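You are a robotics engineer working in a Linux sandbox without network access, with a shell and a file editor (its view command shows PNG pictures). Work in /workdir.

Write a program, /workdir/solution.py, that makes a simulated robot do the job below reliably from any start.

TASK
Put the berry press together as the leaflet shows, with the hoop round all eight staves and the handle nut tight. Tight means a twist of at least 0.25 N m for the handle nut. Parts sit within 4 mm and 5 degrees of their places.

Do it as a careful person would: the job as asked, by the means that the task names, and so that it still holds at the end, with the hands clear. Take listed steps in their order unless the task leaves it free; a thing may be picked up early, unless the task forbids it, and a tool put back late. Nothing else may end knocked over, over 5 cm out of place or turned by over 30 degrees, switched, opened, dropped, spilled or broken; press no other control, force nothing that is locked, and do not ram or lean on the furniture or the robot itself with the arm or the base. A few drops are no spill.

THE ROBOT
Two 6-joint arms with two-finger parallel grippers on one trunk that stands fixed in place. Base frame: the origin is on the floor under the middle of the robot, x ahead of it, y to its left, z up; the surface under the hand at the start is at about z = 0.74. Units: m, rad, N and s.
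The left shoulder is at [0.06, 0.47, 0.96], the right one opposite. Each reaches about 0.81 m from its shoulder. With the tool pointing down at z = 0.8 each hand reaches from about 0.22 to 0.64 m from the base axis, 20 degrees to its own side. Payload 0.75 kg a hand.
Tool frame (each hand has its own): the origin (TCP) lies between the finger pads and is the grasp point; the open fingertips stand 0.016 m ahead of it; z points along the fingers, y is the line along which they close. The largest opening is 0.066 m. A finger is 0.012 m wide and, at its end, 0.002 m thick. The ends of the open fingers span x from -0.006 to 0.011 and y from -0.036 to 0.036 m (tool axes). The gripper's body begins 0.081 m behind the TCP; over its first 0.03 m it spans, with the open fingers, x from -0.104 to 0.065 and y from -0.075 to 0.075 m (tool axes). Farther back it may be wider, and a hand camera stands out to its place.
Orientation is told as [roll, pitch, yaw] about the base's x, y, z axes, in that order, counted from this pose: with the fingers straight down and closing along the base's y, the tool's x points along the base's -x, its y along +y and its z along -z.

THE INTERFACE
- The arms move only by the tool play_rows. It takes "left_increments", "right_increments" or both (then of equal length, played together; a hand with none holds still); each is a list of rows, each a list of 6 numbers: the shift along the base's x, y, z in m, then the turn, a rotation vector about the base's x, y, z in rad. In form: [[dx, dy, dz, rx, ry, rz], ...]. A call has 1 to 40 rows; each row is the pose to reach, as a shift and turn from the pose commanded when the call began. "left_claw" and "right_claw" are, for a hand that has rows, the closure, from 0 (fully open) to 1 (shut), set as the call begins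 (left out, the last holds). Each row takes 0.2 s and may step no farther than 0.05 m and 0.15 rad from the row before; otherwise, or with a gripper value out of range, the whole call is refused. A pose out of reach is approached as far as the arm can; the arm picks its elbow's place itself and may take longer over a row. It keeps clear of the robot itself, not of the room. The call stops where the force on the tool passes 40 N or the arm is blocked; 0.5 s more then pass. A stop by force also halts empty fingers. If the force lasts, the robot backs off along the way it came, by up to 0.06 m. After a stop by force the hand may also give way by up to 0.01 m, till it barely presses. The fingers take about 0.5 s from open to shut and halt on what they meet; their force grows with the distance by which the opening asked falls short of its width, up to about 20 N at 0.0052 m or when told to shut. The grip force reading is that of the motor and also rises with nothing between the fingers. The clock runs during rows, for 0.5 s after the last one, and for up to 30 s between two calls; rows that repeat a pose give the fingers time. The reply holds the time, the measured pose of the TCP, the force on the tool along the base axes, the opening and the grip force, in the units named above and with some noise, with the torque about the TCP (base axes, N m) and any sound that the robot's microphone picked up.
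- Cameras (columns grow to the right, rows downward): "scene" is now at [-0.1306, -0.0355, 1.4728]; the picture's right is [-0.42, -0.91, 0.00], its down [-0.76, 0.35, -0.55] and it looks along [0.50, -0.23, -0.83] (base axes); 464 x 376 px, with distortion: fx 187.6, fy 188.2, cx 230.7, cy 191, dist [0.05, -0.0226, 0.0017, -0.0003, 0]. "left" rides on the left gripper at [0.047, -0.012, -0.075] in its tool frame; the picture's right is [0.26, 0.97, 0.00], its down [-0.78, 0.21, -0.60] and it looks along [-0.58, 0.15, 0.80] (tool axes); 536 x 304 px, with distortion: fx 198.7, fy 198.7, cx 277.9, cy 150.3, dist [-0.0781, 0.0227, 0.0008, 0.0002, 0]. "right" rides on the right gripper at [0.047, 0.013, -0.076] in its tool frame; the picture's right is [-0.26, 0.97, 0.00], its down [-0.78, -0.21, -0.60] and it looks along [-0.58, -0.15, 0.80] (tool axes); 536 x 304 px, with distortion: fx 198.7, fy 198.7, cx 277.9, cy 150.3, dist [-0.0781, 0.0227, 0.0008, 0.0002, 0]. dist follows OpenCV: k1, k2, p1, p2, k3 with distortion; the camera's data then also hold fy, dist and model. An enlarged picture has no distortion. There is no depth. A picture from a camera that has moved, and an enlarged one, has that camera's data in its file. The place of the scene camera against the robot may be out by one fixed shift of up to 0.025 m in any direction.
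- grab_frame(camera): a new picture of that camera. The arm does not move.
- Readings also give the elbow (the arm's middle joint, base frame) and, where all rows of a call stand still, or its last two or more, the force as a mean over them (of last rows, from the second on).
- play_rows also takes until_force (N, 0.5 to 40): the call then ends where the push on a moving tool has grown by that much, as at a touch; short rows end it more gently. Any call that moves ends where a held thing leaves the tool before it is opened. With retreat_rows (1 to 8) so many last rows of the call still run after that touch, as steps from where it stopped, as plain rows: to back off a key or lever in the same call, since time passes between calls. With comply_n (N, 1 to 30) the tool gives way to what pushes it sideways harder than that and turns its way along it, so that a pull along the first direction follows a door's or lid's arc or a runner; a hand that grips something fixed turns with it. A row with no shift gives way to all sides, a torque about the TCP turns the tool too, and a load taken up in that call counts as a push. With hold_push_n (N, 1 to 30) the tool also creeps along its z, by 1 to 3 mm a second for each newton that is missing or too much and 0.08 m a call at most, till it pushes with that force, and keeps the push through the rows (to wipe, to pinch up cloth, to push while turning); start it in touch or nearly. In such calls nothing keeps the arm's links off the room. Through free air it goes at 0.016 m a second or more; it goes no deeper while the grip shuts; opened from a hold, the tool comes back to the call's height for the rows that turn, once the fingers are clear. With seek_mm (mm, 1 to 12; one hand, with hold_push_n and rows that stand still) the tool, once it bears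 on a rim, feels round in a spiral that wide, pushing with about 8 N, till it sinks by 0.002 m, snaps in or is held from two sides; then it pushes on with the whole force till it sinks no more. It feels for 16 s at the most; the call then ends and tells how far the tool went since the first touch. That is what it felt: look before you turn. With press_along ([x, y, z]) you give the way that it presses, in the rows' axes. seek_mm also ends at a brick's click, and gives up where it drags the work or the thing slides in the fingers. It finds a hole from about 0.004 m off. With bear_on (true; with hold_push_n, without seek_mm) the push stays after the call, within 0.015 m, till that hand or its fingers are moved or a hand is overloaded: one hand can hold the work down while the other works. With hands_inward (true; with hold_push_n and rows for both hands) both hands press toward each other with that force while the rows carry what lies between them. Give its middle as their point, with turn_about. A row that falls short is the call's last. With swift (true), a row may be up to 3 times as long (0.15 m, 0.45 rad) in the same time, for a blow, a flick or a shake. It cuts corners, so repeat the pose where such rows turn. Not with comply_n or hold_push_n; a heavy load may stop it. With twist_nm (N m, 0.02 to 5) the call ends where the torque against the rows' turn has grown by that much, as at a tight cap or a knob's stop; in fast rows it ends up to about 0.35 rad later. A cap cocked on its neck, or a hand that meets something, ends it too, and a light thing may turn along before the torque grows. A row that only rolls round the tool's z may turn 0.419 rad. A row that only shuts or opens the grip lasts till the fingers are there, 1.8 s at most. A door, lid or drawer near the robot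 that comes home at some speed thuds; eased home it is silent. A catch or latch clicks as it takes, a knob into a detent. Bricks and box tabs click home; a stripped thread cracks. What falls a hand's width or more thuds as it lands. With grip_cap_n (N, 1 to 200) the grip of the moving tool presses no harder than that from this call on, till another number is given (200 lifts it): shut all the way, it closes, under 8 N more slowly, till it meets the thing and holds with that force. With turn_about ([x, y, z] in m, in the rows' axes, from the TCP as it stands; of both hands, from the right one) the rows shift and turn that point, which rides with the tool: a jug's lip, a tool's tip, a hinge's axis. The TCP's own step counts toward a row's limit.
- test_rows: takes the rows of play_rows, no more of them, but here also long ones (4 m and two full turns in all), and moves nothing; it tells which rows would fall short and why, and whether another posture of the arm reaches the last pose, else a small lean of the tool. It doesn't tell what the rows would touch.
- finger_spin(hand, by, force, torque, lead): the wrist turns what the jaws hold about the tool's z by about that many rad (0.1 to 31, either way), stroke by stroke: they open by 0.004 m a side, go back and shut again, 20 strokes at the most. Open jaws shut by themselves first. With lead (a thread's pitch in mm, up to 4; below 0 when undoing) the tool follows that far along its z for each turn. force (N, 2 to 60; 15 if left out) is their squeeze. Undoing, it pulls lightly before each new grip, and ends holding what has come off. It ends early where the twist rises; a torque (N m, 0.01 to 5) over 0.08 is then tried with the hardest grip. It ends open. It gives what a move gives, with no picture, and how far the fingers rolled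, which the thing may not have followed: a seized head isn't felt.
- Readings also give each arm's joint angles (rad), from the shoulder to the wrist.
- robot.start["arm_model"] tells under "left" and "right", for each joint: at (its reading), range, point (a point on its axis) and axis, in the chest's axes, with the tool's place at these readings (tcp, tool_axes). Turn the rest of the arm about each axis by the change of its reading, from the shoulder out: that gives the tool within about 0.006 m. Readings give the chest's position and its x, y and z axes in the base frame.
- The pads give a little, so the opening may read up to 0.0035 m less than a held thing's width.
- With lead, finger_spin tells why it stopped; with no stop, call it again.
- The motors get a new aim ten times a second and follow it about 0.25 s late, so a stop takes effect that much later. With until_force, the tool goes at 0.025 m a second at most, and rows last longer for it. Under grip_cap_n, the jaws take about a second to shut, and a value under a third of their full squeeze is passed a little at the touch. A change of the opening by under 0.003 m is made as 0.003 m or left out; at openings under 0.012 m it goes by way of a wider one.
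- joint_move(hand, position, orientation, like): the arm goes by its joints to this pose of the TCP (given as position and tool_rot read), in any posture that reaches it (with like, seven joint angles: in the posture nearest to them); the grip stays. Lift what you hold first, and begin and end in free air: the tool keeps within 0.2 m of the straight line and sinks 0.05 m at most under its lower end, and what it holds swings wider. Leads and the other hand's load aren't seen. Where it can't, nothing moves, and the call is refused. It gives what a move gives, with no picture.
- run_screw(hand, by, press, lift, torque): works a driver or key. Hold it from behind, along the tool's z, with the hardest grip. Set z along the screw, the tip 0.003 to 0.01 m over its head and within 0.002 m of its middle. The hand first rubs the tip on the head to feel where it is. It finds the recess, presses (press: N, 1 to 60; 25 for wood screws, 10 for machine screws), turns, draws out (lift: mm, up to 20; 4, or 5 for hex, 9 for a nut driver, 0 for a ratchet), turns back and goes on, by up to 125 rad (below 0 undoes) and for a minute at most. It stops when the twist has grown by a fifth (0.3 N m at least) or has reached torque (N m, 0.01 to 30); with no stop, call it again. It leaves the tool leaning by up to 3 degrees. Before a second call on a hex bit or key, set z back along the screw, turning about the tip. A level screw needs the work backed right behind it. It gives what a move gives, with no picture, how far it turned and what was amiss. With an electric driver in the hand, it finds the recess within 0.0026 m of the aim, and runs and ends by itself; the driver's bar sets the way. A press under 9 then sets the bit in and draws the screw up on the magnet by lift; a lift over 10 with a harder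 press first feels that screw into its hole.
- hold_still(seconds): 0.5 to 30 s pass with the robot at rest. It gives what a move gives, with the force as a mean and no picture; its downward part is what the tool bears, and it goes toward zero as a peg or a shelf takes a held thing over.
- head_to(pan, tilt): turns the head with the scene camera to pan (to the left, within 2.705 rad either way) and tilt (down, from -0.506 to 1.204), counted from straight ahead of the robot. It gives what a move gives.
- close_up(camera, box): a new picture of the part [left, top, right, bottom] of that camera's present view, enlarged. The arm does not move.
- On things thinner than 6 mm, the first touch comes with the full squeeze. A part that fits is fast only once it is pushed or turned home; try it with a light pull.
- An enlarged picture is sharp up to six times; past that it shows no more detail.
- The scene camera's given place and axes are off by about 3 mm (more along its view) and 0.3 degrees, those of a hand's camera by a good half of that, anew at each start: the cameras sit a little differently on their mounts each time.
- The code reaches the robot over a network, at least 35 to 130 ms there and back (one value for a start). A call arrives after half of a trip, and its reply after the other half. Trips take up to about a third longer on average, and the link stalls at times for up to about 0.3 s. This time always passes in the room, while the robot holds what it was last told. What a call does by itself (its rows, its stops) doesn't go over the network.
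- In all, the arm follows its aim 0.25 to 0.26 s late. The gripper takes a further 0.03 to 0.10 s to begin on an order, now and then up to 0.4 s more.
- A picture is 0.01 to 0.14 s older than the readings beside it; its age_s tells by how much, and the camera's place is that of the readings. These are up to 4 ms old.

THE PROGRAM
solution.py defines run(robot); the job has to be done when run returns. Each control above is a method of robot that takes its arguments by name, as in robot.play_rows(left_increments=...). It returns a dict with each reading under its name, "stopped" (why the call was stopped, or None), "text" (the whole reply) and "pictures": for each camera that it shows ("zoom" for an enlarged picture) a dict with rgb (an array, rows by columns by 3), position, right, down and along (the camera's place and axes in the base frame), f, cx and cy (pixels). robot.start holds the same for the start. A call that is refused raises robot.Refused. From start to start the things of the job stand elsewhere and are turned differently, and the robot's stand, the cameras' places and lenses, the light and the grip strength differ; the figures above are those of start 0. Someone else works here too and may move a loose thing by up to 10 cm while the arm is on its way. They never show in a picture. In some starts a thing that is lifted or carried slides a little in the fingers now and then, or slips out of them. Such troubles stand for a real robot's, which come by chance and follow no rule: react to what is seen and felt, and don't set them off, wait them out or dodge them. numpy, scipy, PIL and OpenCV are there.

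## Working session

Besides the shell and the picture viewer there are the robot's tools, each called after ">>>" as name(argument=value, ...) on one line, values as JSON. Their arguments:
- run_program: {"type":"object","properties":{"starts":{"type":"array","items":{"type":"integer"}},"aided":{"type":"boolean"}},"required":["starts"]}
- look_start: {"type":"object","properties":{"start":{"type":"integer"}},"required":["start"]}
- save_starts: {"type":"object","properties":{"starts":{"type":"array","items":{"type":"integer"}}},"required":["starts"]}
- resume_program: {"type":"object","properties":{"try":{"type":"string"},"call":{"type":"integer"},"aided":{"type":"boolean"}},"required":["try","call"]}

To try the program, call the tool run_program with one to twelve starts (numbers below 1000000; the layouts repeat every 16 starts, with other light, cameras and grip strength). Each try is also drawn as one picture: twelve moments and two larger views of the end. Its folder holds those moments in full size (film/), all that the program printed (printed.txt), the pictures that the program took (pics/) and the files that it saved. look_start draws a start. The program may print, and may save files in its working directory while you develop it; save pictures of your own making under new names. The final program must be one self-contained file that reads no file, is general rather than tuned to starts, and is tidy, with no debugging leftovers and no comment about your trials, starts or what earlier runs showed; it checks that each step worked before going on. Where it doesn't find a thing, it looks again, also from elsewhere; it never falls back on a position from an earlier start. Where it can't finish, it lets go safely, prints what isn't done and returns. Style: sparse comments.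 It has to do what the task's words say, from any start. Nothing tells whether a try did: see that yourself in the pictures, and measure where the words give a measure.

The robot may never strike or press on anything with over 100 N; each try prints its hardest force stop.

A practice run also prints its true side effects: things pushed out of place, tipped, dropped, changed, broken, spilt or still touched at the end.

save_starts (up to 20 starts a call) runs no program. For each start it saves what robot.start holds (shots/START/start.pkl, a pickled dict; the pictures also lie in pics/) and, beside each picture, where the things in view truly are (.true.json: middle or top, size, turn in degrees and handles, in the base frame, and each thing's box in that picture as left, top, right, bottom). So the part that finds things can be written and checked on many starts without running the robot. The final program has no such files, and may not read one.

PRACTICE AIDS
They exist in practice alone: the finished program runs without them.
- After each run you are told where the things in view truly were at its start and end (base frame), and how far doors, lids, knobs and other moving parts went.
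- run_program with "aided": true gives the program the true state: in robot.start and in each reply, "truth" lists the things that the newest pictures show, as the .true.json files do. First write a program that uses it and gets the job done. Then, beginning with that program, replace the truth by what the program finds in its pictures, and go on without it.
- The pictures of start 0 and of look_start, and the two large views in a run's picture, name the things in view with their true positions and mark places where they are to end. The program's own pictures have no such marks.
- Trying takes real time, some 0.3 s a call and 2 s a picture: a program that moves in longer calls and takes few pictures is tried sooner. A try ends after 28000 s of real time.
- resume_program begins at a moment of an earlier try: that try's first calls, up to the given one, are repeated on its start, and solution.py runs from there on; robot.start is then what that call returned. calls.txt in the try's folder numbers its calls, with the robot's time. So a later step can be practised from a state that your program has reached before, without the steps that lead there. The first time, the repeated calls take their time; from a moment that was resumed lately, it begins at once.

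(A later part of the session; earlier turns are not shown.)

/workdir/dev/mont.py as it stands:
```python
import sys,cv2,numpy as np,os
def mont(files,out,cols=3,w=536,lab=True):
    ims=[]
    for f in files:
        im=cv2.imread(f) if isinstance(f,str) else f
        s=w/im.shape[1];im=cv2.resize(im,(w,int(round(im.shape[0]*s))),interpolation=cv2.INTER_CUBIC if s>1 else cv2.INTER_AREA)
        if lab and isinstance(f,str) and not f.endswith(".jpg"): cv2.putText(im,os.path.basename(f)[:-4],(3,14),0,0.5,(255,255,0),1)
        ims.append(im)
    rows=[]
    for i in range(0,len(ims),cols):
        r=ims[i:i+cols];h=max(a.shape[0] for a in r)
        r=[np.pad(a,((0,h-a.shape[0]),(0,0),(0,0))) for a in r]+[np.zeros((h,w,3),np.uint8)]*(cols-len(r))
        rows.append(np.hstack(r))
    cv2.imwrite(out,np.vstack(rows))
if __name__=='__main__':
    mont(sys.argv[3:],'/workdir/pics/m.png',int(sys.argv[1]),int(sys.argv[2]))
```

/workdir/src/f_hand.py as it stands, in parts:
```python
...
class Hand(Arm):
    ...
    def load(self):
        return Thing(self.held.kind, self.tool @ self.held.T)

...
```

>>> run_program(starts=[32,34,36,38,40,43,47], aided=true)

```text
start 32: the program ran to its end; ended at 1367 s after 1184 calls; force stops 0; side effects: none; picture: runs/029_start32/film.png
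truly, at the start (base frame, m): screw sleeve middle [0.392, 0.131, 0.775], turned 34.0 degrees; oak pressing disc middle [0.537, -0.711, 0.754], turned -31.0 degrees; spacer block middle [0.551, -0.181, 0.749], turned 78.0 degrees; spacer block middle [0.509, 0.193, 0.749], turned 159.0 degrees; thrust head middle [0.379, -0.777, 0.748], turned 82.0 degrees; brass ring middle [0.326, -0.641, 0.744], turned -78.0 degrees; basket stave middle [0.384, -0.083, 0.79], turned 66.0 degrees; basket stave middle [0.398, 0.206, 0.79], turned -57.0 degrees; basket stave middle [0.367, -0.216, 0.79], turned 101.0 degrees; basket stave middle [0.46, 0.167, 0.746], turned 84.0 degrees; basket stave middle [0.315, -0.258, 0.79], turned 93.0 degrees; basket stave middle [0.58, 0.189, 0.746], turned -92.0 degrees; basket stave middle [0.434, -0.156, 0.79], turned -141.0 degrees; basket stave middle [0.31, 0.073, 0.79], turned -122.0 degrees; iron hoop middle [0.453, -0.484, 0.748], turned -24.0 degrees; handle nut middle [0.678, -0.306, 0.752], turned 5.0 degrees
truly, at the end (base frame, m): screw sleeve middle [0.495, -0.3, 0.811], turned -8.0 degrees; oak pressing disc middle [0.537, -0.711, 0.754], turned -31.0 degrees; spacer block middle [0.309, -0.013, 0.749], turned 104.0 degrees; spacer block middle [0.509, 0.193, 0.749], turned 159.0 degrees; thrust head middle [0.379, -0.777, 0.748], turned 82.0 degrees; brass ring middle [0.326, -0.641, 0.744], turned -78.0 degrees; basket stave middle [0.534, -0.262, 0.826], turned 45.0 degrees; basket stave middle [0.495, -0.355, 0.826], turned 90.0 degrees; basket stave middle [0.534, -0.338, 0.826], turned -45.0 degrees; basket stave middle [0.457, -0.339, 0.826], turned -135.0 degrees; basket stave middle [0.496, -0.245, 0.826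], turned -90.0 degrees; basket stave middle [0.456, -0.261, 0.826], turned 135.0 degrees; basket stave middle [0.549, -0.3, 0.826], turned 0.0 degrees; basket stave middle [0.44, -0.3, 0.826], turned -180.0 degrees; iron hoop middle [0.494, -0.3, 0.817], turned 90.0 degrees; handle nut middle [0.678, -0.306, 0.752], turned 5.0 degrees
Not done: 1 x hoop not fitted; 1 x pressing disc not fitted; 1 x spacer not fitted; 1 x spacer not fitted; 1 x thrust head not fitted; 1 x brass ring not fitted; 1 x handle nut not fitted; the handle nut is not tight. Last setback: no hoop is to be seen.

start 34: the program ran to its end; ended at 1363 s after 1047 calls; force stops 0; side effects: none; picture: runs/029_start34/film.png
truly, at the start (base frame, m): screw sleeve middle [0.301, -0.112, 0.775], turned 132.0 degrees; oak pressing disc middle [0.311, -0.348, 0.754], turned 42.0 degrees; spacer block middle [0.553, -0.072, 0.749], turned 51.0 degrees; spacer block middle [0.288, 0.354, 0.749], turned 100.0 degrees; thrust head middle [0.556, -0.273, 0.748], turned -87.0 degrees; brass ring middle [0.272, -0.527, 0.744], turned -62.0 degrees; basket stave middle [0.388, 0.199, 0.79], turned 160.0 degrees; basket stave middle [0.313, 0.012, 0.79], turned -156.0 degrees; basket stave middle [0.42, -0.032, 0.79], turned -155.0 degrees; basket stave middle [0.626, 0.082, 0.79], turned -69.0 degrees; basket stave middle [0.383, 0.039, 0.79], turned -19.0 degrees; basket stave middle [0.29, 0.211, 0.79], turned 109.0 degrees; basket stave middle [0.559, 0.304, 0.79], turned -107.0 degrees; basket stave middle [0.372, 0.114, 0.79], turned 160.0 degrees; iron hoop middle [0.542, -0.448, 0.748], turned -90.0 degrees; handle nut middle [0.295, 0.092, 0.752], turned 165.0 degrees
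truly, at the end (base frame, m): screw sleeve middle [0.445, -0.149, 0.811], turned 18.0 degrees; oak pressing disc middle [0.446, -0.15, 0.86], turned 128.0 degrees; spacer block middle [0.446, -0.149, 0.883], turned 79.0 degrees; spacer block middle [0.445, -0.15, 0.901], turned 75.0 degrees; thrust head middle [0.444, -0.151, 0.918], turned -142.0 degrees; brass ring middle [0.446, -0.149, 0.93], turned 146.0 degrees; basket stave middle [0.387, -0.15, 0.826], turned 0.0 degrees; basket stave middle [0.486, -0.109, 0.826], turned 45.0 degrees; basket stave middle [0.486, -0.191, 0.826], turned 135.0 degrees; basket stave middle [0.405, -0.191, 0.826], turned 45.0 degrees; basket stave middle [0.503, -0.15, 0.826], turned 0.0 degrees; basket stave middle [0.445, -0.208, 0.826], turned -90.0 degrees; basket stave middle [0.404, -0.109, 0.826], turned -45.0 degrees; basket stave middle [0.445, -0.093, 0.826], turned 90.0 degrees; iron hoop middle [0.445, -0.152, 0.864], turned -90.0 degrees; handle nut middle [0.445, -0.15, 0.946], turned 130.0 degrees
The press is together and its handle nut is tight.

start 36: the program ran to its end; ended at 1840 s after 1511 calls; force stops 0; side effects: none; picture: runs/029_start36/film.png
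truly, at the start (base frame, m): screw sleeve middle [0.308, -0.033, 0.775], turned -161.0 degrees; oak pressing disc middle [0.613, -0.11, 0.754], turned -125.0 degrees; spacer block middle [0.419, 0.303, 0.749], turned 57.0 degrees; spacer block middle [0.424, 0.178, 0.749], turned 53.0 degrees; thrust head middle [0.329, -0.327, 0.748], turned -45.0 degrees; brass ring middle [0.483, -0.397, 0.744], turned -78.0 degrees; basket stave middle [0.73, 0.265, 0.79], turned 5.0 degrees; basket stave middle [0.76, 0.168, 0.79], turned -85.0 degrees; basket stave middle [0.357, 0.153, 0.79], turned 153.0 degrees; basket stave middle [0.663, 0.229, 0.79], turned -146.0 degrees; basket stave middle [0.406, 0.426, 0.79], turned 102.0 degrees; basket stave middle [0.67, 0.043, 0.79], turned 125.0 degrees; basket stave middle [0.347, 0.279, 0.79], turned -88.0 degrees; basket stave middle [0.597, 0.486, 0.746], turned -140.0 degrees; iron hoop middle [0.608, -0.339, 0.748], turned 89.0 degrees; handle nut middle [0.485, -0.171, 0.752], turned 125.0 degrees
truly, at the end (base frame, m): screw sleeve middle [0.494, 0.0, 0.811], turned -175.0 degrees; oak pressing disc middle [0.495, -0.001, 0.86], turned -149.0 degrees; spacer block middle [0.495, 0.001, 0.901], turned -28.0 degrees; spacer block middle [0.495, 0.001, 0.883], turned -13.0 degrees; thrust head middle [0.495, -0.001, 0.918], turned -121.0 degrees; brass ring middle [0.494, -0.001, 0.93], turned -148.0 degrees; basket stave middle [0.437, 0.0, 0.826], turned -1.0 degrees; basket stave middle [0.454, -0.041, 0.826], turned -135.0 degrees; basket stave middle [0.495, 0.058, 0.826], turned 90.0 degrees; basket stave middle [0.553, 0.0, 0.826], turned 180.0 degrees; basket stave middle [0.536, -0.041, 0.826], turned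 -45.0 degrees; basket stave middle [0.454, 0.041, 0.826], turned -45.0 degrees; basket stave middle [0.536, 0.042, 0.826], turned 45.0 degrees; basket stave middle [0.495, -0.058, 0.826], turned 90.0 degrees; iron hoop middle [0.495, 0.0, 0.864], turned 90.0 degrees; handle nut middle [0.495, 0.0, 0.946], turned -4.0 degrees
The press is together and its handle nut is tight.

start 38: the program ran to its end; ended at 1253 s after 1096 calls; force stops 0; side effects: none; picture: runs/029_start38/film.png
truly, at the start (base frame, m): screw sleeve middle [0.572, 0.167, 0.775], turned -116.0 degrees; oak pressing disc middle [0.346, -0.33, 0.754], turned -61.0 degrees; spacer block middle [0.612, 0.082, 0.749], turned 123.0 degrees; spacer block middle [0.322, 0.302, 0.749], turned -21.0 degrees; thrust head middle [0.3, -0.523, 0.748], turned -153.0 degrees; brass ring middle [0.44, -0.601, 0.744], turned -121.0 degrees; basket stave middle [0.277, 0.075, 0.79], turned 17.0 degrees; basket stave middle [0.26, -0.15, 0.746], turned 8.0 degrees; basket stave middle [0.283, -0.086, 0.79], turned -41.0 degrees; basket stave middle [0.35, 0.217, 0.79], turned -90.0 degrees; basket stave middle [0.298, 0.16, 0.79], turned -53.0 degrees; basket stave middle [0.608, -0.117, 0.79], turned -140.0 degrees; basket stave middle [0.415, 0.316, 0.79], turned -82.0 degrees; basket stave middle [0.493, 0.34, 0.79], turned -101.0 degrees; iron hoop middle [0.53, -0.399, 0.748], turned -6.0 degrees; handle nut middle [0.388, 0.003, 0.752], turned -93.0 degrees
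truly, at the end (base frame, m): screw sleeve middle [0.445, -0.149, 0.811], turned 87.0 degrees; oak pressing disc middle [0.446, -0.15, 0.86], turned -73.0 degrees; spacer block middle [0.446, -0.149, 0.901], turned 105.0 degrees; spacer block middle [0.445, -0.15, 0.883], turned -31.0 degrees; thrust head middle [0.295, -0.448, 0.748], turned -145.0 degrees; brass ring middle [0.44, -0.601, 0.744], turned -121.0 degrees; basket stave middle [0.503, -0.15, 0.826], turned 0.0 degrees; basket stave middle [0.387, -0.15, 0.826], turned 0.0 degrees; basket stave middle [0.486, -0.109, 0.826], turned 45.0 degrees; basket stave middle [0.445, -0.209, 0.826], turned -90.0 degrees; basket stave middle [0.445, -0.092, 0.826], turned -90.0 degrees; basket stave middle [0.404, -0.191, 0.826], turned -135.0 degrees; basket stave middle [0.486, -0.191, 0.826], turned -45.0 degrees; basket stave middle [0.404, -0.109, 0.826], turned 135.0 degrees; iron hoop middle [0.445, -0.151, 0.864], turned 90.0 degrees; handle nut middle [0.388, 0.003, 0.752], turned -93.0 degrees
Not done: 1 x thrust head not fitted; 1 x brass ring not fitted; 1 x handle nut not fitted; the handle nut is not tight. Last setback: no thrust head is within reach.

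start 40: the program ran to its end; ended at 1358 s after 1036 calls; force stops 0; side effects: none; picture: runs/029_start40/film.png
truly, at the start (base frame, m): screw sleeve middle [0.43, -0.005, 0.775], turned 3.0 degrees; oak pressing disc middle [0.341, -0.371, 0.754], turned -172.0 degrees; spacer block middle [0.286, 0.217, 0.749], turned 175.0 degrees; spacer block middle [0.622, 0.051, 0.749], turned -55.0 degrees; thrust head middle [0.509, -0.62, 0.748], turned -142.0 degrees; brass ring middle [0.303, -0.541, 0.744], turned -55.0 degrees; basket stave middle [0.285, 0.11, 0.79], turned 160.0 degrees; basket stave middle [0.631, -0.047, 0.79], turned 167.0 degrees; basket stave middle [0.46, 0.35, 0.79], turned -19.0 degrees; basket stave middle [0.371, 0.073, 0.79], turned -168.0 degrees; basket stave middle [0.369, 0.141, 0.79], turned -96.0 degrees; basket stave middle [0.698, 0.049, 0.79], turned 92.0 degrees; basket stave middle [0.37, 0.249, 0.79], turned -136.0 degrees; basket stave middle [0.414, 0.338, 0.79], turned 89.0 degrees; iron hoop middle [0.521, -0.384, 0.748], turned -122.0 degrees; handle nut middle [0.283, -0.045, 0.752], turned 97.0 degrees
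truly, at the end (base frame, m): screw sleeve middle [0.445, -0.149, 0.811], turned -11.0 degrees; oak pressing disc middle [0.445, -0.151, 0.86], turned 62.0 degrees; spacer block middle [0.445, -0.15, 0.883], turned 125.0 degrees; spacer block middle [0.445, -0.15, 0.901], turned -1.0 degrees; thrust head middle [0.445, -0.15, 0.918], turned -136.0 degrees; brass ring middle [0.445, -0.15, 0.93], turned 152.0 degrees; basket stave middle [0.486, -0.109, 0.826], turned -135.0 degrees; basket stave middle [0.503, -0.15, 0.826], turned 180.0 degrees; basket stave middle [0.445, -0.208, 0.826], turned 90.0 degrees; basket stave middle [0.445, -0.092, 0.826], turned 90.0 degrees; basket stave middle [0.387, -0.15, 0.826], turned 180.0 degrees; basket stave middle [0.404, -0.191, 0.826], turned 45.0 degrees; basket stave middle [0.404, -0.109, 0.826], turned 135.0 degrees; basket stave middle [0.486, -0.191, 0.826], turned -44.0 degrees; iron hoop middle [0.445, -0.151, 0.864], turned -90.0 degrees; handle nut middle [0.445, -0.15, 0.946], turned -52.0 degrees
The press is together and its handle nut is tight.

start 43: the program ran to its end; ended at 1309 s after 1006 calls; force stops 0; side effects: none; picture: runs/029_start43/film.png
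truly, at the start (base frame, m): screw sleeve middle [0.328, 0.208, 0.775], turned -26.0 degrees; oak pressing disc middle [0.381, -0.208, 0.754], turned -106.0 degrees; spacer block middle [0.36, 0.061, 0.749], turned 66.0 degrees; spacer block middle [0.684, 0.308, 0.749], turned -169.0 degrees; thrust head middle [0.357, -0.342, 0.748], turned 57.0 degrees; brass ring middle [0.52, -0.507, 0.744], turned -97.0 degrees; basket stave middle [0.397, 0.196, 0.79], turned 27.0 degrees; basket stave middle [0.425, 0.261, 0.79], turned 155.0 degrees; basket stave middle [0.521, 0.458, 0.746], turned -163.0 degrees; basket stave middle [0.318, -0.074, 0.79], turned -173.0 degrees; basket stave middle [0.497, 0.09, 0.79], turned -106.0 degrees; basket stave middle [0.454, 0.423, 0.746], turned -126.0 degrees; basket stave middle [0.339, -0.004, 0.79], turned -114.0 degrees; basket stave middle [0.429, 0.415, 0.79], turned -162.0 degrees; iron hoop middle [0.569, -0.355, 0.748], turned -162.0 degrees; handle nut middle [0.602, -0.133, 0.752], turned 29.0 degrees
truly, at the end (base frame, m): screw sleeve middle [0.496, -0.05, 0.811], turned -91.0 degrees; oak pressing disc middle [0.496, -0.049, 0.86], turned -165.0 degrees; spacer block middle [0.495, -0.05, 0.883], turned 77.0 degrees; spacer block middle [0.495, -0.049, 0.901], turned -148.0 degrees; thrust head middle [0.495, -0.05, 0.918], turned -29.0 degrees; brass ring middle [0.494, -0.051, 0.93], turned -93.0 degrees; basket stave middle [0.454, -0.009, 0.826], turned -45.0 degrees; basket stave middle [0.536, -0.009, 0.826], turned 45.0 degrees; basket stave middle [0.495, -0.108, 0.826], turned 90.0 degrees; basket stave middle [0.553, -0.05, 0.826], turned -180.0 degrees; basket stave middle [0.437, -0.05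, 0.826], turned -180.0 degrees; basket stave middle [0.454, -0.091, 0.826], turned -134.0 degrees; basket stave middle [0.536, -0.091, 0.826], turned -45.0 degrees; basket stave middle [0.495, 0.008, 0.826], turned 90.0 degrees; iron hoop middle [0.495, -0.051, 0.864], turned -90.0 degrees; handle nut middle [0.495, -0.05, 0.946], turned -8.0 degrees
The press is together and its handle nut is tight.

start 47: the program ran to its end; ended at 1159 s after 971 calls; force stops 0; side effects: none; picture: runs/029_start47/film.png
truly, at the start (base frame, m): screw sleeve middle [0.47, 0.215, 0.775], turned -38.0 degrees; oak pressing disc middle [0.386, -0.5, 0.754], turned 155.0 degrees; spacer block middle [0.388, -0.002, 0.749], turned -10.0 degrees; spacer block middle [0.602, -0.189, 0.749], turned 95.0 degrees; thrust head middle [0.323, -0.626, 0.748], turned 164.0 degrees; brass ring middle [0.465, -0.755, 0.744], turned -87.0 degrees; basket stave middle [0.302, 0.011, 0.79], turned 52.0 degrees; basket stave middle [0.331, -0.327, 0.79], turned -171.0 degrees; basket stave middle [0.379, -0.241, 0.79], turned 120.0 degrees; basket stave middle [0.374, -0.104, 0.79], turned -15.0 degrees; basket stave middle [0.559, 0.151, 0.79], turned -155.0 degrees; basket stave middle [0.342, -0.163, 0.79], turned 69.0 degrees; basket stave middle [0.331, -0.088, 0.79], turned 157.0 degrees; basket stave middle [0.716, 0.074, 0.79], turned -176.0 degrees; iron hoop middle [0.587, -0.517, 0.748], turned -92.0 degrees; handle nut middle [0.44, -0.13, 0.752], turned -94.0 degrees
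truly, at the end (base frame, m): screw sleeve middle [0.496, -0.3, 0.811], turned 60.0 degrees; oak pressing disc middle [0.496, -0.3, 0.86], turned 43.0 degrees; spacer block middle [0.494, -0.3, 0.901], turned 84.0 degrees; spacer block middle [0.495, -0.3, 0.883], turned 61.0 degrees; thrust head middle [0.494, -0.3, 0.918], turned 119.0 degrees; brass ring middle [0.495, -0.3, 0.93], turned 7.0 degrees; basket stave middle [0.536, -0.341, 0.826], turned -45.0 degrees; basket stave middle [0.437, -0.3, 0.826], turned -180.0 degrees; basket stave middle [0.553, -0.3, 0.826], turned 0.0 degrees; basket stave middle [0.454, -0.341, 0.826], turned -134.0 degrees; basket stave middle [0.454, -0.259, 0.826], turned -45.0 degrees; basket stave middle [0.536, -0.259, 0.826], turned 45.0 degrees; basket stave middle [0.495, -0.242, 0.826], turned -90.0 degrees; basket stave middle [0.495, -0.358, 0.826], turned 90.0 degrees; iron hoop middle [0.495, -0.301, 0.864], turned -90.0 degrees; handle nut middle [0.495, -0.3, 0.946], turned 129.0 degrees
The press is together and its handle nut is tight.
```

```bash
cd /workdir; for s in 32 34 36 38 40 43 47; do echo "== $s"; grep -E "TROUBLE|BUG|END|SEARCH" runs/029_start$s/log.txt | cut -c1-130 | uniq -f2 | head -14; done; n=$(grep -n "PICK hoop" runs/029_start32/log.txt | head -1 | cut -d: -f1); sed -n "$n,+75p" runs/029_start32/log.txt | cut -c1-165
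```

```text
== 32
 170.2 #104 TROUBLE the sleeve slipped out of the fingers
 886.5 #713 TROUBLE the hoop did not stay in its seat
 887.8 #731 SEARCH ['hoop']
 933.1 #762 TROUBLE no hoop is to be seen
 941.6 #783 SEARCH ['hoop']
 985.8 #814 TROUBLE no hoop is to be seen
 994.0 #835 SEARCH ['hoop']
1038.5 #866 TROUBLE no hoop is to be seen
1047.0 #887 SEARCH ['hoop']
1091.9 #918 TROUBLE no hoop is to be seen
1100.1 #939 SEARCH ['hoop']
1144.3 #970 TROUBLE no hoop is to be seen
1152.8 #991 SEARCH ['hoop']
1198.0 #1022 TROUBLE no hoop is to be seen
== 34
 209.0 #122 TROUBLE there is no room for the fingers at the spacer
 989.4 #784 TROUBLE the spacer is not where it was
1362.9 #1047 END real 1951
== 36
 741.1 #580 TROUBLE no free way for the arm
1334.9 #1121 TROUBLE the left arm was stopped on its way: stopped in row 4 (left hand): the held thing left the tool; the commande
1638.8 #1389 TROUBLE the left arm fell short
1839.5 #1511 END real 3021
== 38
 339.9 #230 TROUBLE the right arm fell short
 341.0 #231 TROUBLE the right arm cannot reach there
1178.6 #928 TROUBLE the right arm was stopped on its way: stopped in row 12 (right hand): the held thing left the tool; the comman
1184.8 #949 TROUBLE no thrust head is within reach
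1252.8 #1096 END real 1768
== 40
 907.6 #695 TROUBLE the spacer is not where it was
1358.0 #1036 END real 1980
== 43
 151.4 #82 SEARCH ['stave']
 933.2 #733 TROUBLE the spacer is not where it was
1308.6 #1006 END real 1934
== 47
1158.5 #971 END real 1616
 830.9 #662 PICK hoop right at [ 446.5 -467.8  748. ] rest 0 w 34 tilt 28 skew 0 cost 0.5 to [ 488.9 -283.2  855.5] None real 1014
 835.4 #663      play r 16 mFalse err [-1.1  0.3 -3. ] [0.5 0.4 0.5] q 1.21 1.46 F [ 1.3 -0.9  2.9]  gap 49.8 
 836.2 #664      play r 1  err [-0.5 -0.3 -0.7] [0.3 0.4 0.1] q 1.20 1.47 F [-10.1  -2.3  -0.3]  gap 49.8 
 837.2 #666      creep [0.9 0.2 0.8]
 837.2 #666   refit hoop [ 450.8 -468.2  748. ] score 0.56 shown 0.86 [ 4.3 -0.4] rise -0.3 yaw 0.4
 838.8 #667      play r 4  err [-1.8 -1.1 -1.9] [ 0.1  0.1 -0.2] q 1.25 1.38 F [2.6 0.4 3.3]  gap 49.8 
 839.5 #668      play r 1  err [ 0.5 -1.1  0.2] [-0.   0.1 -0.3] q 1.23 1.39 F [-13.2  -1.9   3. ]  gap 49.8 
 840.6 #670   refit hoop [ 450.9 -468.1  748. ] score 0.56 shown 0.74 [0.1 0. ] rise -0.4 yaw 0.1
 841.5 #671      play r 1 p err [-0.2  0.4 -0.6] [ 0.1 -0.1  0.3] q 1.26 1.36 F [-0.8  0.4  2.2]  gap 49.8 
 842.3 #672      play r 1 p err [-1.  -0.5 -1.1] [0.2 0.1 0.1] q 1.27 1.34 F [2.6 0.4 3.2]  gap 49.8 
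 843.1 #673      play r 1 p err [-1.3  0.5 -1.1] [0.1 0.1 0. ] q 1.29 1.32 F [2.5 1.4 3.5]  gap 49.8 
 843.8 #674      play r 1  err [-1.3 -0.2 -2.2] [ 0.   0.2 -0.1] q 1.28 1.32 F [-10.   -1.4   3.7]  gap 49.8 
 844.6 #675      play r 1  err [ 0.5 -0.8  0.4] [-0.3  0.  -0.2] q 1.27 1.33 F [-9.4 -1.1  0.8]  gap 49.8 
 846.0 #676      play r 3  err [0.7 0.5 0.3] [ 0.2 -0.  -0. ] q 1.27 1.33 F [2.3 1.4 1. ]  gap 33.7 
 847.4 #677      play r 4  err [ -3.9   0.2 -10.9] [0.  1.2 0. ] q 1.27 1.38 F [ -0.4  -0.6 -10.2]  gap 33.7 
 848.5 #679   load sup 0.72 seen 206 [ 0.1  0.7 -0.1] [-0.1 -0.3  0.1] truth [ 1.9  0.3 -0.4]
 855.2 #680      play r 25 mFalse err [ 3.2 -0.8  1.4] [ 1.2  3.  -0.2] q 1.46 1.09 F [-0.3  1.4  0.5]  gap 33.7 
 856.2 #682   press sup 0.80 seen 340 [0.2 1.7 0.2] [ 0.  -0.   0.1]
 856.2 #683   press(scene) sup 0.83 seen 1142 [0.1 0.3 0.7] [ 0.2 -0.1 -0.3]
 856.2 #684   load sup 0.57 seen 404 [-0.3  0.6 -0.8] [ 0.   1.4 -0.5] truth [-2.7  2.6  0.3]
 861.0 #685      play r 9  err [-1.9 -2.3  0.3] [ 0.1 -0.1  0. ] q 1.71 0.78 F [1.4 1.  0.2]  gap 33.7 
 862.0 #687   press sup 0.84 seen 356 [-1.3  1.4 -0.5] [ 0.   0.1 -0.1]
 862.0 #688   press(scene) sup 0.80 seen 659 [ 0.2  0.2 -0. ] [ 0.2 -0.1 -0.3]
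 862.0 #689   load sup 0.70 seen 287 [ 0.5 -0.   0.6] [-0.4  0.   0.4] truth [-2.8  2.  -0.6]
 865.2 #690      play r 1  err [-0.7  0.3  1.3] [ 0.1 -0.1  0. ] q 1.70 0.77 F [-7.2 -8.9 -3.2]  gap 33.7 
 866.0 #691      play r 1  err [-0.3  0.8  0.6] [ 0.1 -0.1  0.2] q 1.70 0.77 F [-6.  -4.8 -1.9]  gap 33.7 
 866.8 #692      play r 1  err [ 0.   0.7 -0.4] [ 0.  -0.1  0.2] q 1.70 0.77 F [-8.3 -6.4 -4.4]  gap 33.7 
 868.0 #693      play r 3  err [-0.2 -1.8  0.1] [-0.3  0.1 -0.1] q 1.71 0.76 F [0.2 1.  0.7]  gap 33.7 
 868.8 #694      play r 1  err [-0.1 -0.5 -1.6] [-0.1 -0.1 -0.1] q 1.71 0.75 F [-7.5 -6.4 -1.4]  gap 33.7 
 869.5 #695      play r 1  err [ 0.2  0.3 -0.5] [-0.2  0.2 -0.2] q 1.70 0.76 F [-7.7 -4.8 -5.5]  gap 33.7 
 870.3 #696      play r 1 p err [0.7 0.3 0.5] [ 0.1 -0.4  0.2] q 1.71 0.74 F [ 4.7  2.1 -2.1]  gap 33.7 
 871.7 #697      play r 4 u7 p err [-0.3  1.5  1.5] [ 0.6 -0.4  0.6] q 1.73 0.71 F [0.3 1.4 0.6]  gap 33.7 
 871.7 #697   feel left 0.8 [0.6 1.6 0.7]
 872.8 #699   press sup 0.80 seen 327 [ 0.1  1.  -1.9] [ 0.1  0.1 -0. ]
 872.8 #700   press(scene) sup 0.77 seen 589 [ 0.6  0.2 -0.2] [ 0.1 -0.1 -0.2]
 872.8 #701   load sup 0.81 seen 266 [ 0.3 -0.  -0. ] [-0.1 -0.2  0.2] truth [-2.5  1.5 -0.7]
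 874.5 #702      play r 1  err [-0.4  1.1  0.4] [ 0.  -0.2  0.4] q 1.73 0.71 F [-8.6 -5.1 -0.1]  gap 33.7 
 875.2 #703      play r 1  err [0.6 0.5 0.4] [-0.   0.1 -0. ] q 1.72 0.72 F [-7.  -3.8 -1.2]  gap 33.7 
 876.3 #705   press sup 0.76 seen 313 [-0.3  0.9 -1.3] [ 0.2  0.1 -0.2]
 876.3 #706   press(scene) sup 0.70 seen 586 [0.1 0.2 0.3] [ 0.3 -0.1 -0.3]
 876.3 #707   load sup 0.76 seen 153 [ 0.1 -0.2 -0.2] [ 0.1  0.4 -0. ] truth [-3.1  1.1 -0.6]
 880.1 #708      play r 3  err [1.  0.6 0.7] [-0.1 -0.3  0.4] q 1.72 0.72 F [-3.  -1.9  1.1]  gap 39.6 
 881.9 #709      play r 6  err [1.2 1.  1.5] [ 0.2 -0.1  0.1] q 1.74 0.84 F [ 7.2  5.8 -3.4]  gap 39.7 
 883.0 #711   press sup 0.30 seen 793 [ 0.   1.1 -2.1] [0.2 0.1 0.1]
 883.0 #711   SITS hoop False sup 0.07 seen 201 [ 1.4  1.8 -0.1] [-0.5 -0.5 -0.9]
 886.5 #712      play r 12 mFalse err [2.4 2.9 9.7] [ 0.8 -0.9 -0.6] q 1.61 1.89 F [-1.5  1.1 -5. ]  gap 39.7 
 886.5 #713   press(scene) sup 0.34 seen 1244 [ 0.4  0.1 -0.3] [ 0.1 -0.  -0.1]
 886.5 #713   SITS(scene) hoop False sup 0.09 seen 264 [-0.4  0.3 -0.5] [-0.1  0.4 -0.4]
 886.5 #713 TROUBLE the hoop did not stay in its seat
 886.5 #713 FREE [(None, 52.8), (None, 39.7)]
 887.8 #731   found spacer [505.3 210.1 749. ] rest 0 score 0.95
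 887.8 #731 SEARCH ['hoop']
 895.3 #732      play l 6 mFalse err [ 1.8 -0.7 -4.3] [ 0.3  0.2 -0.6] q 1.60 1.77 F [0.5 1.3 3.3]  gap 65.8 
 899.4 #735      play l 8 mFalse err [ 1.3  1.8 -4.2] [0.7 0.2 0.5] q 1.07 1.63 F [-12.6   3.   -4.8]  gap 65.8 
 903.5 #738      play l 9 mFalse err [-1.8 -2.6 -0.2] [ 1.  -0.4 -0.3] q 1.35 1.48 F [ 8.4 -7.3  3.7]  gap 65.8 
 906.5 #741      play l 5 mFalse err [ 2.9  2.8 -1.5] [-0.1 -0.1  0.3] q 1.13 1.24 F [-10.    8.   -4.7]  gap 65.8 
 911.0 #744      play l 13 mFalse err [-2.  -2.2  9.9] [-1.8  0.3 -0.3] q 1.60 1.91 F [ 5.6 -1.4  4.3]  gap 65.8 
 913.5 #745      play r 9 mFalse err [ 0.7 -0.4 -4.9] [-0.4  0.4  0.3] q 1.54 1.79 F [-4.8 -5.9 -3.5]  gap 65.7 
 918.7 #748      play r 16 mFalse err [ 0.3 -1.7 -5. ] [-1.4  1.1 -0.7] q 1.32 1.41 F [-10.1  -3.1  -4.1]  gap 65.7 
 922.0 #751      play r 7 mFalse err [-0.   0.3  6.5] [ 0.3 -0.4  0.6] q 1.60 1.84 F [8.6 1.7 3.7]  gap 65.7 
 925.5 #754      play r 7 mFalse err [-1.3 -1.2 -5.3] [-0.1  0.8 -0.5] q 1.60 1.34 F [-8.8  3.  -4.1]  gap 65.7 
 929.1 #757      play r 8 mFalse err [1.  1.2 0.7] [ 0.1 -0.1  0.5] q 1.19 1.78 F [-8.5  6.5 -6.7]  gap 65.7 
 932.0 #760      play r 5 mFalse err [-0.6  0.2 -2.3] [ 0.4  0.  -0.5] q 1.15 1.42 F [-9.4  8.7 -4.5]  gap 65.7 
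 933.1 #762 TROUBLE no hoop is to be seen
 933.1 #762 FREE [(None, 65.8), (None, 65.7)]
 935.8 #764      play r 3  err [ 0.1 -0.2  0. ] [-0. -0.  0.] q 1.15 1.42 F [-5.8  4.7 -2.3]  gap 65.7 
 937.2 #765      play r 4  err [ 1.3 -0.9 -3.9] [0.1 0.5 0.3] q 1.06 1.54 F [ 0.5 -0.6 -4.9]  gap 65.7 
 941.6 #766      play r 17 mFalse err [-2.9  0.7 11.7] [1.8 0.2 0.4] q 1.60 1.92 F [ 3.7 -1.   3.3]  gap 65.7 
 941.6 #783 SEARCH ['hoop']
 948.1 #784      play l 6 mFalse err [ 1.3 -1.5 -2.7] [ 0.2  0.3 -0.3] q 1.60 1.77 F [-4.8  3.5 -3.3]  gap 65.8 
 952.2 #787      play l 8 mFalse err [ 0.3  2.8 -5.2] [1.  0.8 0. ] q 1.06 1.64 F [-12.5   3.2  -4.8]  gap 65.8 
 956.3 #790      play l 9 mFalse err [-2.4 -1.4  0.7] [ 0.7 -0.8 -0. ] q 1.36 1.47 F [ 8.7 -8.5  3.2]  gap 65.8 
 959.3 #793      play l 5 mFalse err [ 3.6  3.3 -2.8] [ 0.4 -0.1  0.2] q 1.12 1.25 F [-9.5  7.6 -4.6]  gap 65.8 
 963.8 #796      play l 13 mFalse err [-1.2 -2.7 10. ] [-1.8  0.6  0.3] q 1.60 1.92 F [ 5.9 -1.   5. ]  gap 65.8 
 966.3 #797      play r 9 mFalse err [ 1.   2.1 -4.4] [-0.3  0.4  0.3] q 1.53 1.79 F [-5.2 -7.6 -6.2]  gap 65.7 
 971.5 #800      play r 16 mFalse err [ 0.2 -2.2 -4.3] [-1.6  0.9 -0.3] q 1.32 1.41 F [-9.3 -2.5 -4.2]  gap 65.7 
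```

```bash
cd /workdir; ls runs/029_start32/v0{69,70,71}*; python3 dev/mont.py 3 536 runs/029_start32/v0689_load.jpg runs/029_start32/v0688_press.jpg runs/029_start32/v0707_load.jpg runs/029_start32/v0706_press.jpg runs/029_start32/v0711_press.jpg runs/029_start32/v0713_press.jpg; for s in 34 36 38 40 43 47; do echo "== $s"; awk '/PICK hoop/{p=1} p&&/load sup|SITS.*hoop|HOOP|feel left/{print} /HOOP/{p=0}' runs/029_start$s/log.txt | cut -c1-175 | tail -6; done
```

```text
runs/029_start32/v0699_press.jpg
runs/029_start32/v0700_press.jpg
runs/029_start32/v0701_load.jpg
runs/029_start32/v0701_loadscene.jpg
runs/029_start32/v0705_press.jpg
runs/029_start32/v0706_press.jpg
runs/029_start32/v0707_load.jpg
runs/029_start32/v0707_loadscene.jpg
runs/029_start32/v0711_press.jpg
runs/029_start32/v0713_press.jpg
== 34
 867.6 #684   feel left 0.8 [-0.4  1.3  0.8]
 868.8 #688   load sup 0.86 seen 414 [-0.1 -0.1  0.4] [-0.2  0.1 -0.1] truth [-0.8  0.6 -0.1]
 873.6 #695   load sup 0.85 seen 375 [ 0.1 -0.1  0.1] [-0.1  0.   0.1] truth [ 0.2  1.1 -0.4]
 879.1 #699   SITS hoop True sup 0.87 seen 172 [ 0.2 -1.4  0.2] [-0.   0.3 -0.1]
 885.8 #701   SITS(scene) hoop True sup 0.90 seen 280 [ 0.7 -1.4 -0.7] [-0.1  0.2 -0.3]
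 885.8 #701 HOOP truth [-0.5  1.9 -0.5] [([0.445, -0.152, 0.864], -90.0, 0)] [0, 0, 0, 0, 0, 0, 0, 1]
== 36
1226.8 #1029   load sup 0.80 seen 283 [ 0.2 -0.1  0.2] [ 0.1  0.2 -0.2] truth [-0.4 -0.2 -0.2]
1241.8 #1043   feel left 1.7 [1.  1.6 1.8]
1242.9 #1047   load sup 0.81 seen 245 [ 3.4 -0.3  3.6] [ 1.   0.3 -0.5] truth [-1.7 -0.9  0.7]
1249.2 #1051   SITS hoop True sup 0.91 seen 106 [ 0.6 -0.2 -0.4] [ 0.1  0.1 -0. ]
1253.5 #1053   SITS(scene) hoop True sup 0.90 seen 268 [ 0.6 -0.5 -0.3] [0.2 0.1 0.1]
1253.5 #1053 HOOP truth [-0.3 -0.1 -0.5] [([0.495, 0.0, 0.864], 90.0, 0)] [0, 0, 0, 0, 0, 0, 0, 1]
== 38
 900.0 #709   feel left -2.0 [-1.1 -0.7 -2. ]
 901.1 #713   load sup 0.82 seen 384 [-0.2 -0.6  0.6] [-0.3  0.2 -0.2] truth [0.8 1.  0. ]
 905.6 #720   load sup 0.81 seen 390 [ 0.3 -0.  -0.3] [ 0.1 -0.3  0.3] truth [0.6 0.3 0.8]
 911.0 #724   SITS hoop True sup 0.83 seen 189 [ 0.1 -0.4 -0.2] [-0.3 -0.1 -0.3]
 917.5 #726   SITS(scene) hoop True sup 0.91 seen 278 [ 0.4 -0.9 -0.3] [0.  0.2 0. ]
 917.5 #726 HOOP truth [-0.3  1.  -0.5] [([0.445, -0.151, 0.864], 90.0, 0)] [0, 0, 0, 0, 0, 0, 0, 0]
== 40
 816.8 #622   feel left 0.6 [ 0.5 -1.1  0.6]
 817.9 #626   load sup 0.83 seen 427 [-0.1 -0.1  0.1] [-0.  -0.3  0.1] truth [-0.7 -0.1  1.1]
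 821.7 #632   load sup 0.83 seen 379 [-0.2 -0.2  0.4] [-0.2  0.  -0.1] truth [-0.8  0.   0.2]
 828.1 #636   SITS hoop True sup 0.86 seen 172 [-0.1 -1.   0.1] [-0.1  0.1  0.1]
 834.7 #638   SITS(scene) hoop True sup 0.90 seen 279 [ 0.5 -1.1 -0.5] [-0.2  0.3  0.1]
 834.7 #638 HOOP truth [-0.4  0.9 -0.5] [([0.445, -0.151, 0.864], -90.0, 0)] [0, 0, 0, 1, 0, 0, 0, 0]
== 43
 781.9 #606   feel left -0.0 [-1.4 -0.1 -0. ]
 783.0 #610   load sup 0.81 seen 389 [-0.2 -0.2  0.5] [-0.4  0.2 -0.1] truth [-1.3 -0.7 -0. ]
 786.9 #616   load sup 0.79 seen 250 [ 0.2 -0.  -0.5] [ 0.2 -0.4  0.2] truth [-1.7 -0.3  0.8]
 793.8 #620   SITS hoop True sup 0.83 seen 175 [ 0.1 -0.4  0.2] [-0.4  0.2  0.2]
 800.2 #622   SITS(scene) hoop True sup 0.89 seen 271 [ 0.6 -0.6 -0.4] [-0.1  0.2  0.1]
 800.2 #622 HOOP truth [-1.3  0.6 -0.5] [([0.495, -0.051, 0.864], -90.0, 0)] [0, 0, 0, 0, 0, 0, 0, 0]
== 47
 777.5 #665   feel left 0.0 [ 1.  -0.9  0.1]
 778.5 #669   load sup 0.88 seen 325 [-0.1  0.1  0.7] [0.1 0.2 0.1] truth [0.2 1.6 1.3]
 783.2 #677   load sup 0.84 seen 302 [ 0.4  0.  -0.1] [-0.   0.3 -0.2] truth [-0.3  0.8  0.4]
 788.1 #681   SITS hoop True sup 0.91 seen 107 [ 0.1 -0.2 -0.3] [0.1 0.2 0. ]
 790.8 #683   SITS(scene) hoop True sup 0.87 seen 264 [ 0.2 -0.7 -0.3] [0.1 0.3 0.3]
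 790.8 #683 HOOP truth [ 0.1  1.5 -0.5] [([0.495, -0.301, 0.864], -90.0, 0)] [0, 0, 0, 0, 0, 0, 0, 0]
```

View /workdir/pics/m.png

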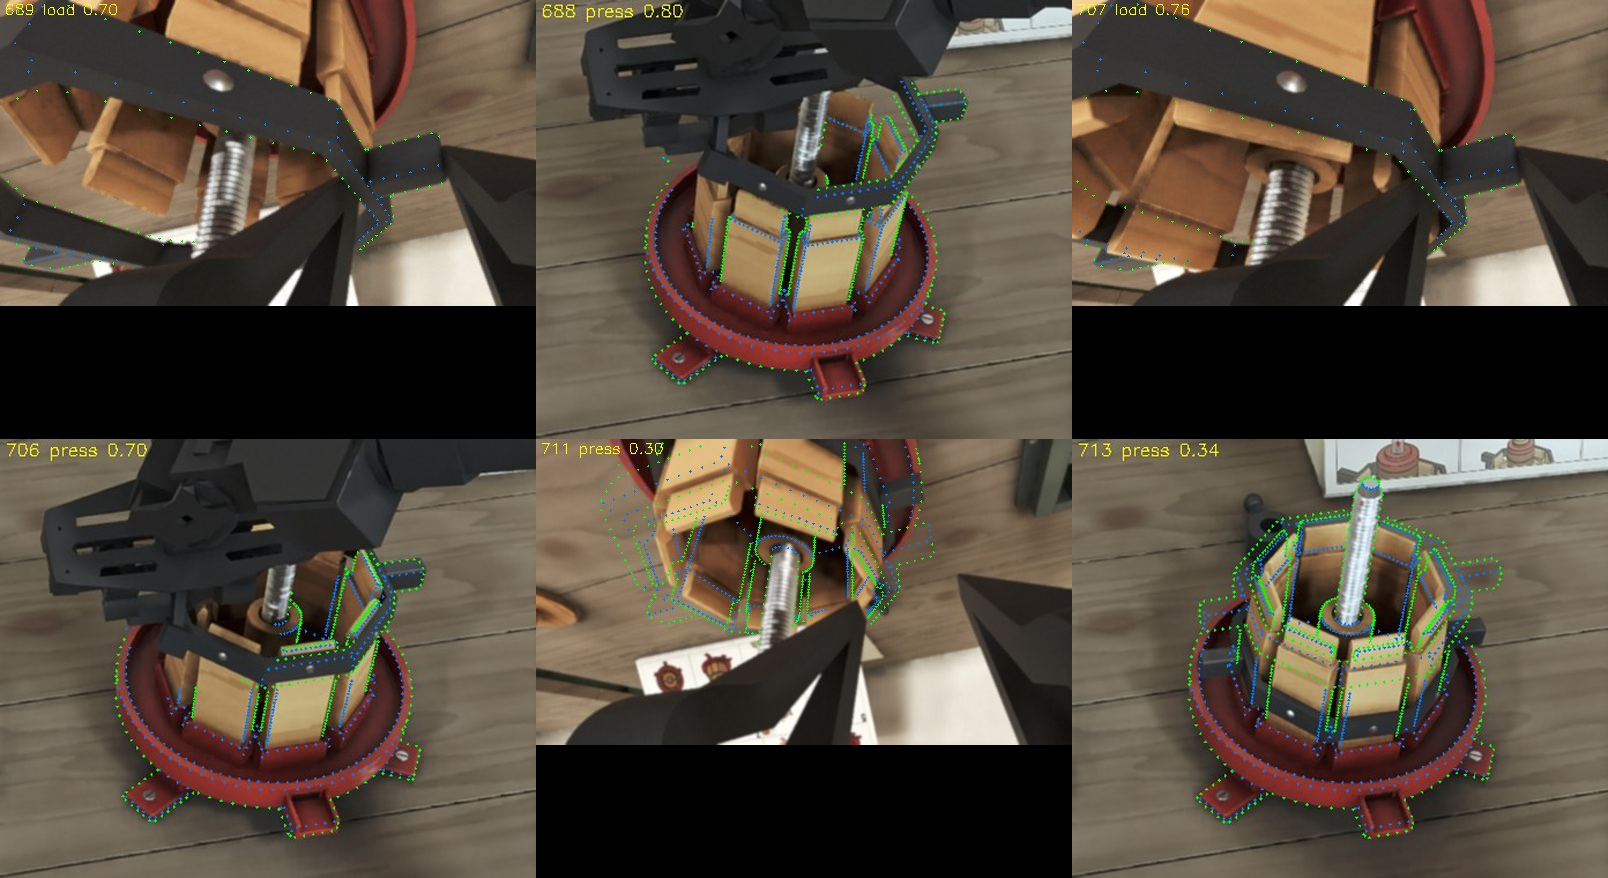

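```bash
cd /workdir; cat > /tmp/a.py <<'EOF'
import pickle,sys,numpy as np
np.set_printoptions(precision=1, suppress=True, linewidth=200)
for s in sys.argv[1:]:
    L=pickle.load(open('/workdir/runs/%s/loads.pkl'%s,'rb'))
    L=[l for l in L if l['hand']['held'] and l['hand']['held'][0]=='hoop']
    for l in L[-3:]:
        t=l['truth']; h=[x for x in t if 'hoop' in x['name']]; sl=[x for x in t if 'sleeve' in x['name']]
        S=[x for x in t if 'stave' in x['name']]; c=np.round(np.array(h[0]['centre'][:2])/.005)*.005
        S.sort(key=lambda x:np.arctan2(x['centre'][1]-c[1],x['centre'][0]-c[0])%6.1)
        print(s,l['call'],'shift',l['shift']*1e3,'hoop',(np.array(h[0]['centre'])-[*c,.864])*1e3,h[0].get('yaw'),h[0].get('tilt'),'staves',[(round(np.degrees(np.arctan2(x['centre'][1]-c[1],x['centre'][0]-c[0]))),round(np.hypot(x['centre'][1]-c[1],x['centre'][0]-c[0])*1e3),x.get('tilt')) for x in S])
print(h[0])
EOF
python3 /tmp/a.py 029_start32 029_start34 029_start36 029_start43; grep -E "BASE|cal " runs/029_start32/log.txt | tail -3 | cut -c1-200; grep "placed" runs/029_start32/log.txt | cut -c1-80; ls runs/029_start32/film
```

```text
029_start32 689 shift [-4.5 16.9  0. ] hoop [-1.  2. 31.] 90.0 1 staves [(5, 58, 0), (48, 62, 0), (90, 63, 0), (132, 61, 0), (175, 58, 0), (-138, 55, 0), (-90, 53, 0), (-41, 55, 0)]
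029_start32 701 shift [-4.5 16.9  0. ] hoop [ 0. -2.  5.] 91.0 1 staves [(41, 55, 0), (90, 53, 0), (140, 54, 0), (-175, 58, 0), (-131, 61, 2), (-90, 62, 2), (-48, 61, 1), (-5, 58, 0)]
029_start32 707 shift [-4.5 16.9  0. ] hoop [2. 1. 0.] 90.0 0 staves [(0, 58, 0), (45, 58, 0), (89, 56, 3), (136, 57, 0), (180, 58, 1), (-134, 57, 1), (-90, 58, 0), (-44, 57, 1)]
029_start34 674 shift [-7.6  3.5  0. ] hoop [ 1. -2. 26.] -90.0 1 staves [(0, 63, 0), (42, 62, 0), (85, 58, 0), (131, 55, 0), (180, 53, 0), (-130, 54, 0), (-85, 58, 0), (-42, 62, 0)]
029_start34 688 shift [-7.6  3.5  0. ] hoop [ 0. -1.  5.] -90.0 1 staves [(0, 58, 0), (45, 58, 0), (90, 58, 0), (135, 58, 0), (180, 58, 0), (-134, 57, 0), (-90, 57, 1), (-45, 58, 0)]
029_start34 695 shift [-7.6  3.5  0. ] hoop [ 0. -2.  1.] -90.0 0 staves [(0, 58, 0), (45, 58, 0), (89, 57, 1), (135, 58, 0), (180, 58, 0), (-134, 57, 0), (-90, 57, 2), (-45, 58, 0)]
029_start36 1024 shift [ -8.9 -10.    0. ] hoop [  0.  -2. 110.] 90.0 2 staves [(49, 48, 0), (101, 54, 0), (145, 62, 0), (-176, 68, 0), (-138, 69, 0), (-99, 64, 0), (-56, 55, 0), (-6, 48, 0)]
029_start36 1029 shift [ -8.9 -10.    0. ] hoop [ 1.  0. 24.] 90.0 1 staves [(5, 63, 0), (45, 65, 0), (85, 63, 0), (128, 58, 0), (175, 53, 0), (-135, 51, 0), (-85, 53, 0), (-38, 58, 0)]
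029_start36 1047 shift [ -8.9 -10.    0. ] hoop [0. 0. 1.] 90.0 1 staves [(0, 57, 1), (46, 59, 0), (90, 58, 0), (135, 58, 0), (180, 58, 0), (-135, 58, 0), (-90, 57, 1), (-45, 58, 0)]
029_start43 592 shift [20.4  4.6  0. ] hoop [-1.  0. 31.] -90.0 0 staves [(5, 58, 0), (48, 62, 0), (90, 63, 0), (132, 62, 0), (175, 58, 0), (-139, 55, 0), (-90, 53, 0), (-41, 55, 0)]
029_start43 610 shift [20.4  4.6  0. ] hoop [-2. -2.  4.] -90.0 0 staves [(0, 57, 1), (45, 57, 2), (90, 57, 1), (135, 58, 0), (180, 58, 0), (-135, 58, 0), (-90, 57, 0), (-45, 58, 0)]
029_start43 616 shift [20.4  4.6  0. ] hoop [ 0. -1.  0.] -90.0 0 staves [(0, 58, 0), (45, 58, 0), (90, 58, 0), (135, 58, 0), (180, 58, 0), (-135, 58, 0), (-90, 56, 3), (-45, 58, 0)]
{'name': 'iron hoop', 'centre': [0.495, -0.051, 0.864], 'size': [0.192, 0.136, 0.016], 'yaw': -90.0, 'tilt': 0, 'foot_top_z': [0.856, 0.872]}
 146.0 #83   cal right sup 0.84 [-0.5  0.5 -1.4] [-0.  -0.4  0.6] bias [-0.3 -0.3 -0.4  3.3 -2.4 -1.8] shift [-15.4   9.8  -3.9] mount [ 0.7  3.1 -0.1]
 151.8 #87   cal right sup 0.90 [-1.6  0.4 -2. ] [ 0.1 -0.3  0.6] bias [-0.3 -0.2 -0.5  3.3 -2.4 -1.8] shift [-15.7   9.4  -3.3] mount [1.1 2.1 0.4]
 151.8 #87 BASE [ 488.9 -283.2  740. ] 0.6203188876540898 true shift [-4.5 16.9  0. ]
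 270.3 #193   placed sleeve truth [-1.6 -0.2 -0.5]
 359.3 #267   placed stave truth [-1.6  0.5 -0.5]
 405.2 #308   placed stave truth [-1.1  0.3 -0.5]
 455.1 #351   placed stave truth [-2.2 -0.2 -0.5]
 498.3 #390   placed stave truth [-2.   0.3 -0.5]
 539.1 #430   placed stave truth [-1.6 -0.8 -0.5]
 631.9 #505   placed stave truth [-1.  -0.2 -0.5]
 733.1 #585   placed stave truth [-2.1  0.4 -0.5]
 830.9 #662   placed stave truth [-1.2  0.4 -0.5]
00_0s.png
01_42s.png
02_102s.png
03_146s.png
04_213s.png
05_337s.png
06_465s.png
07_710s.png
08_830s.png
09_972s.png
10_1197s.png
11_1367s.png
```

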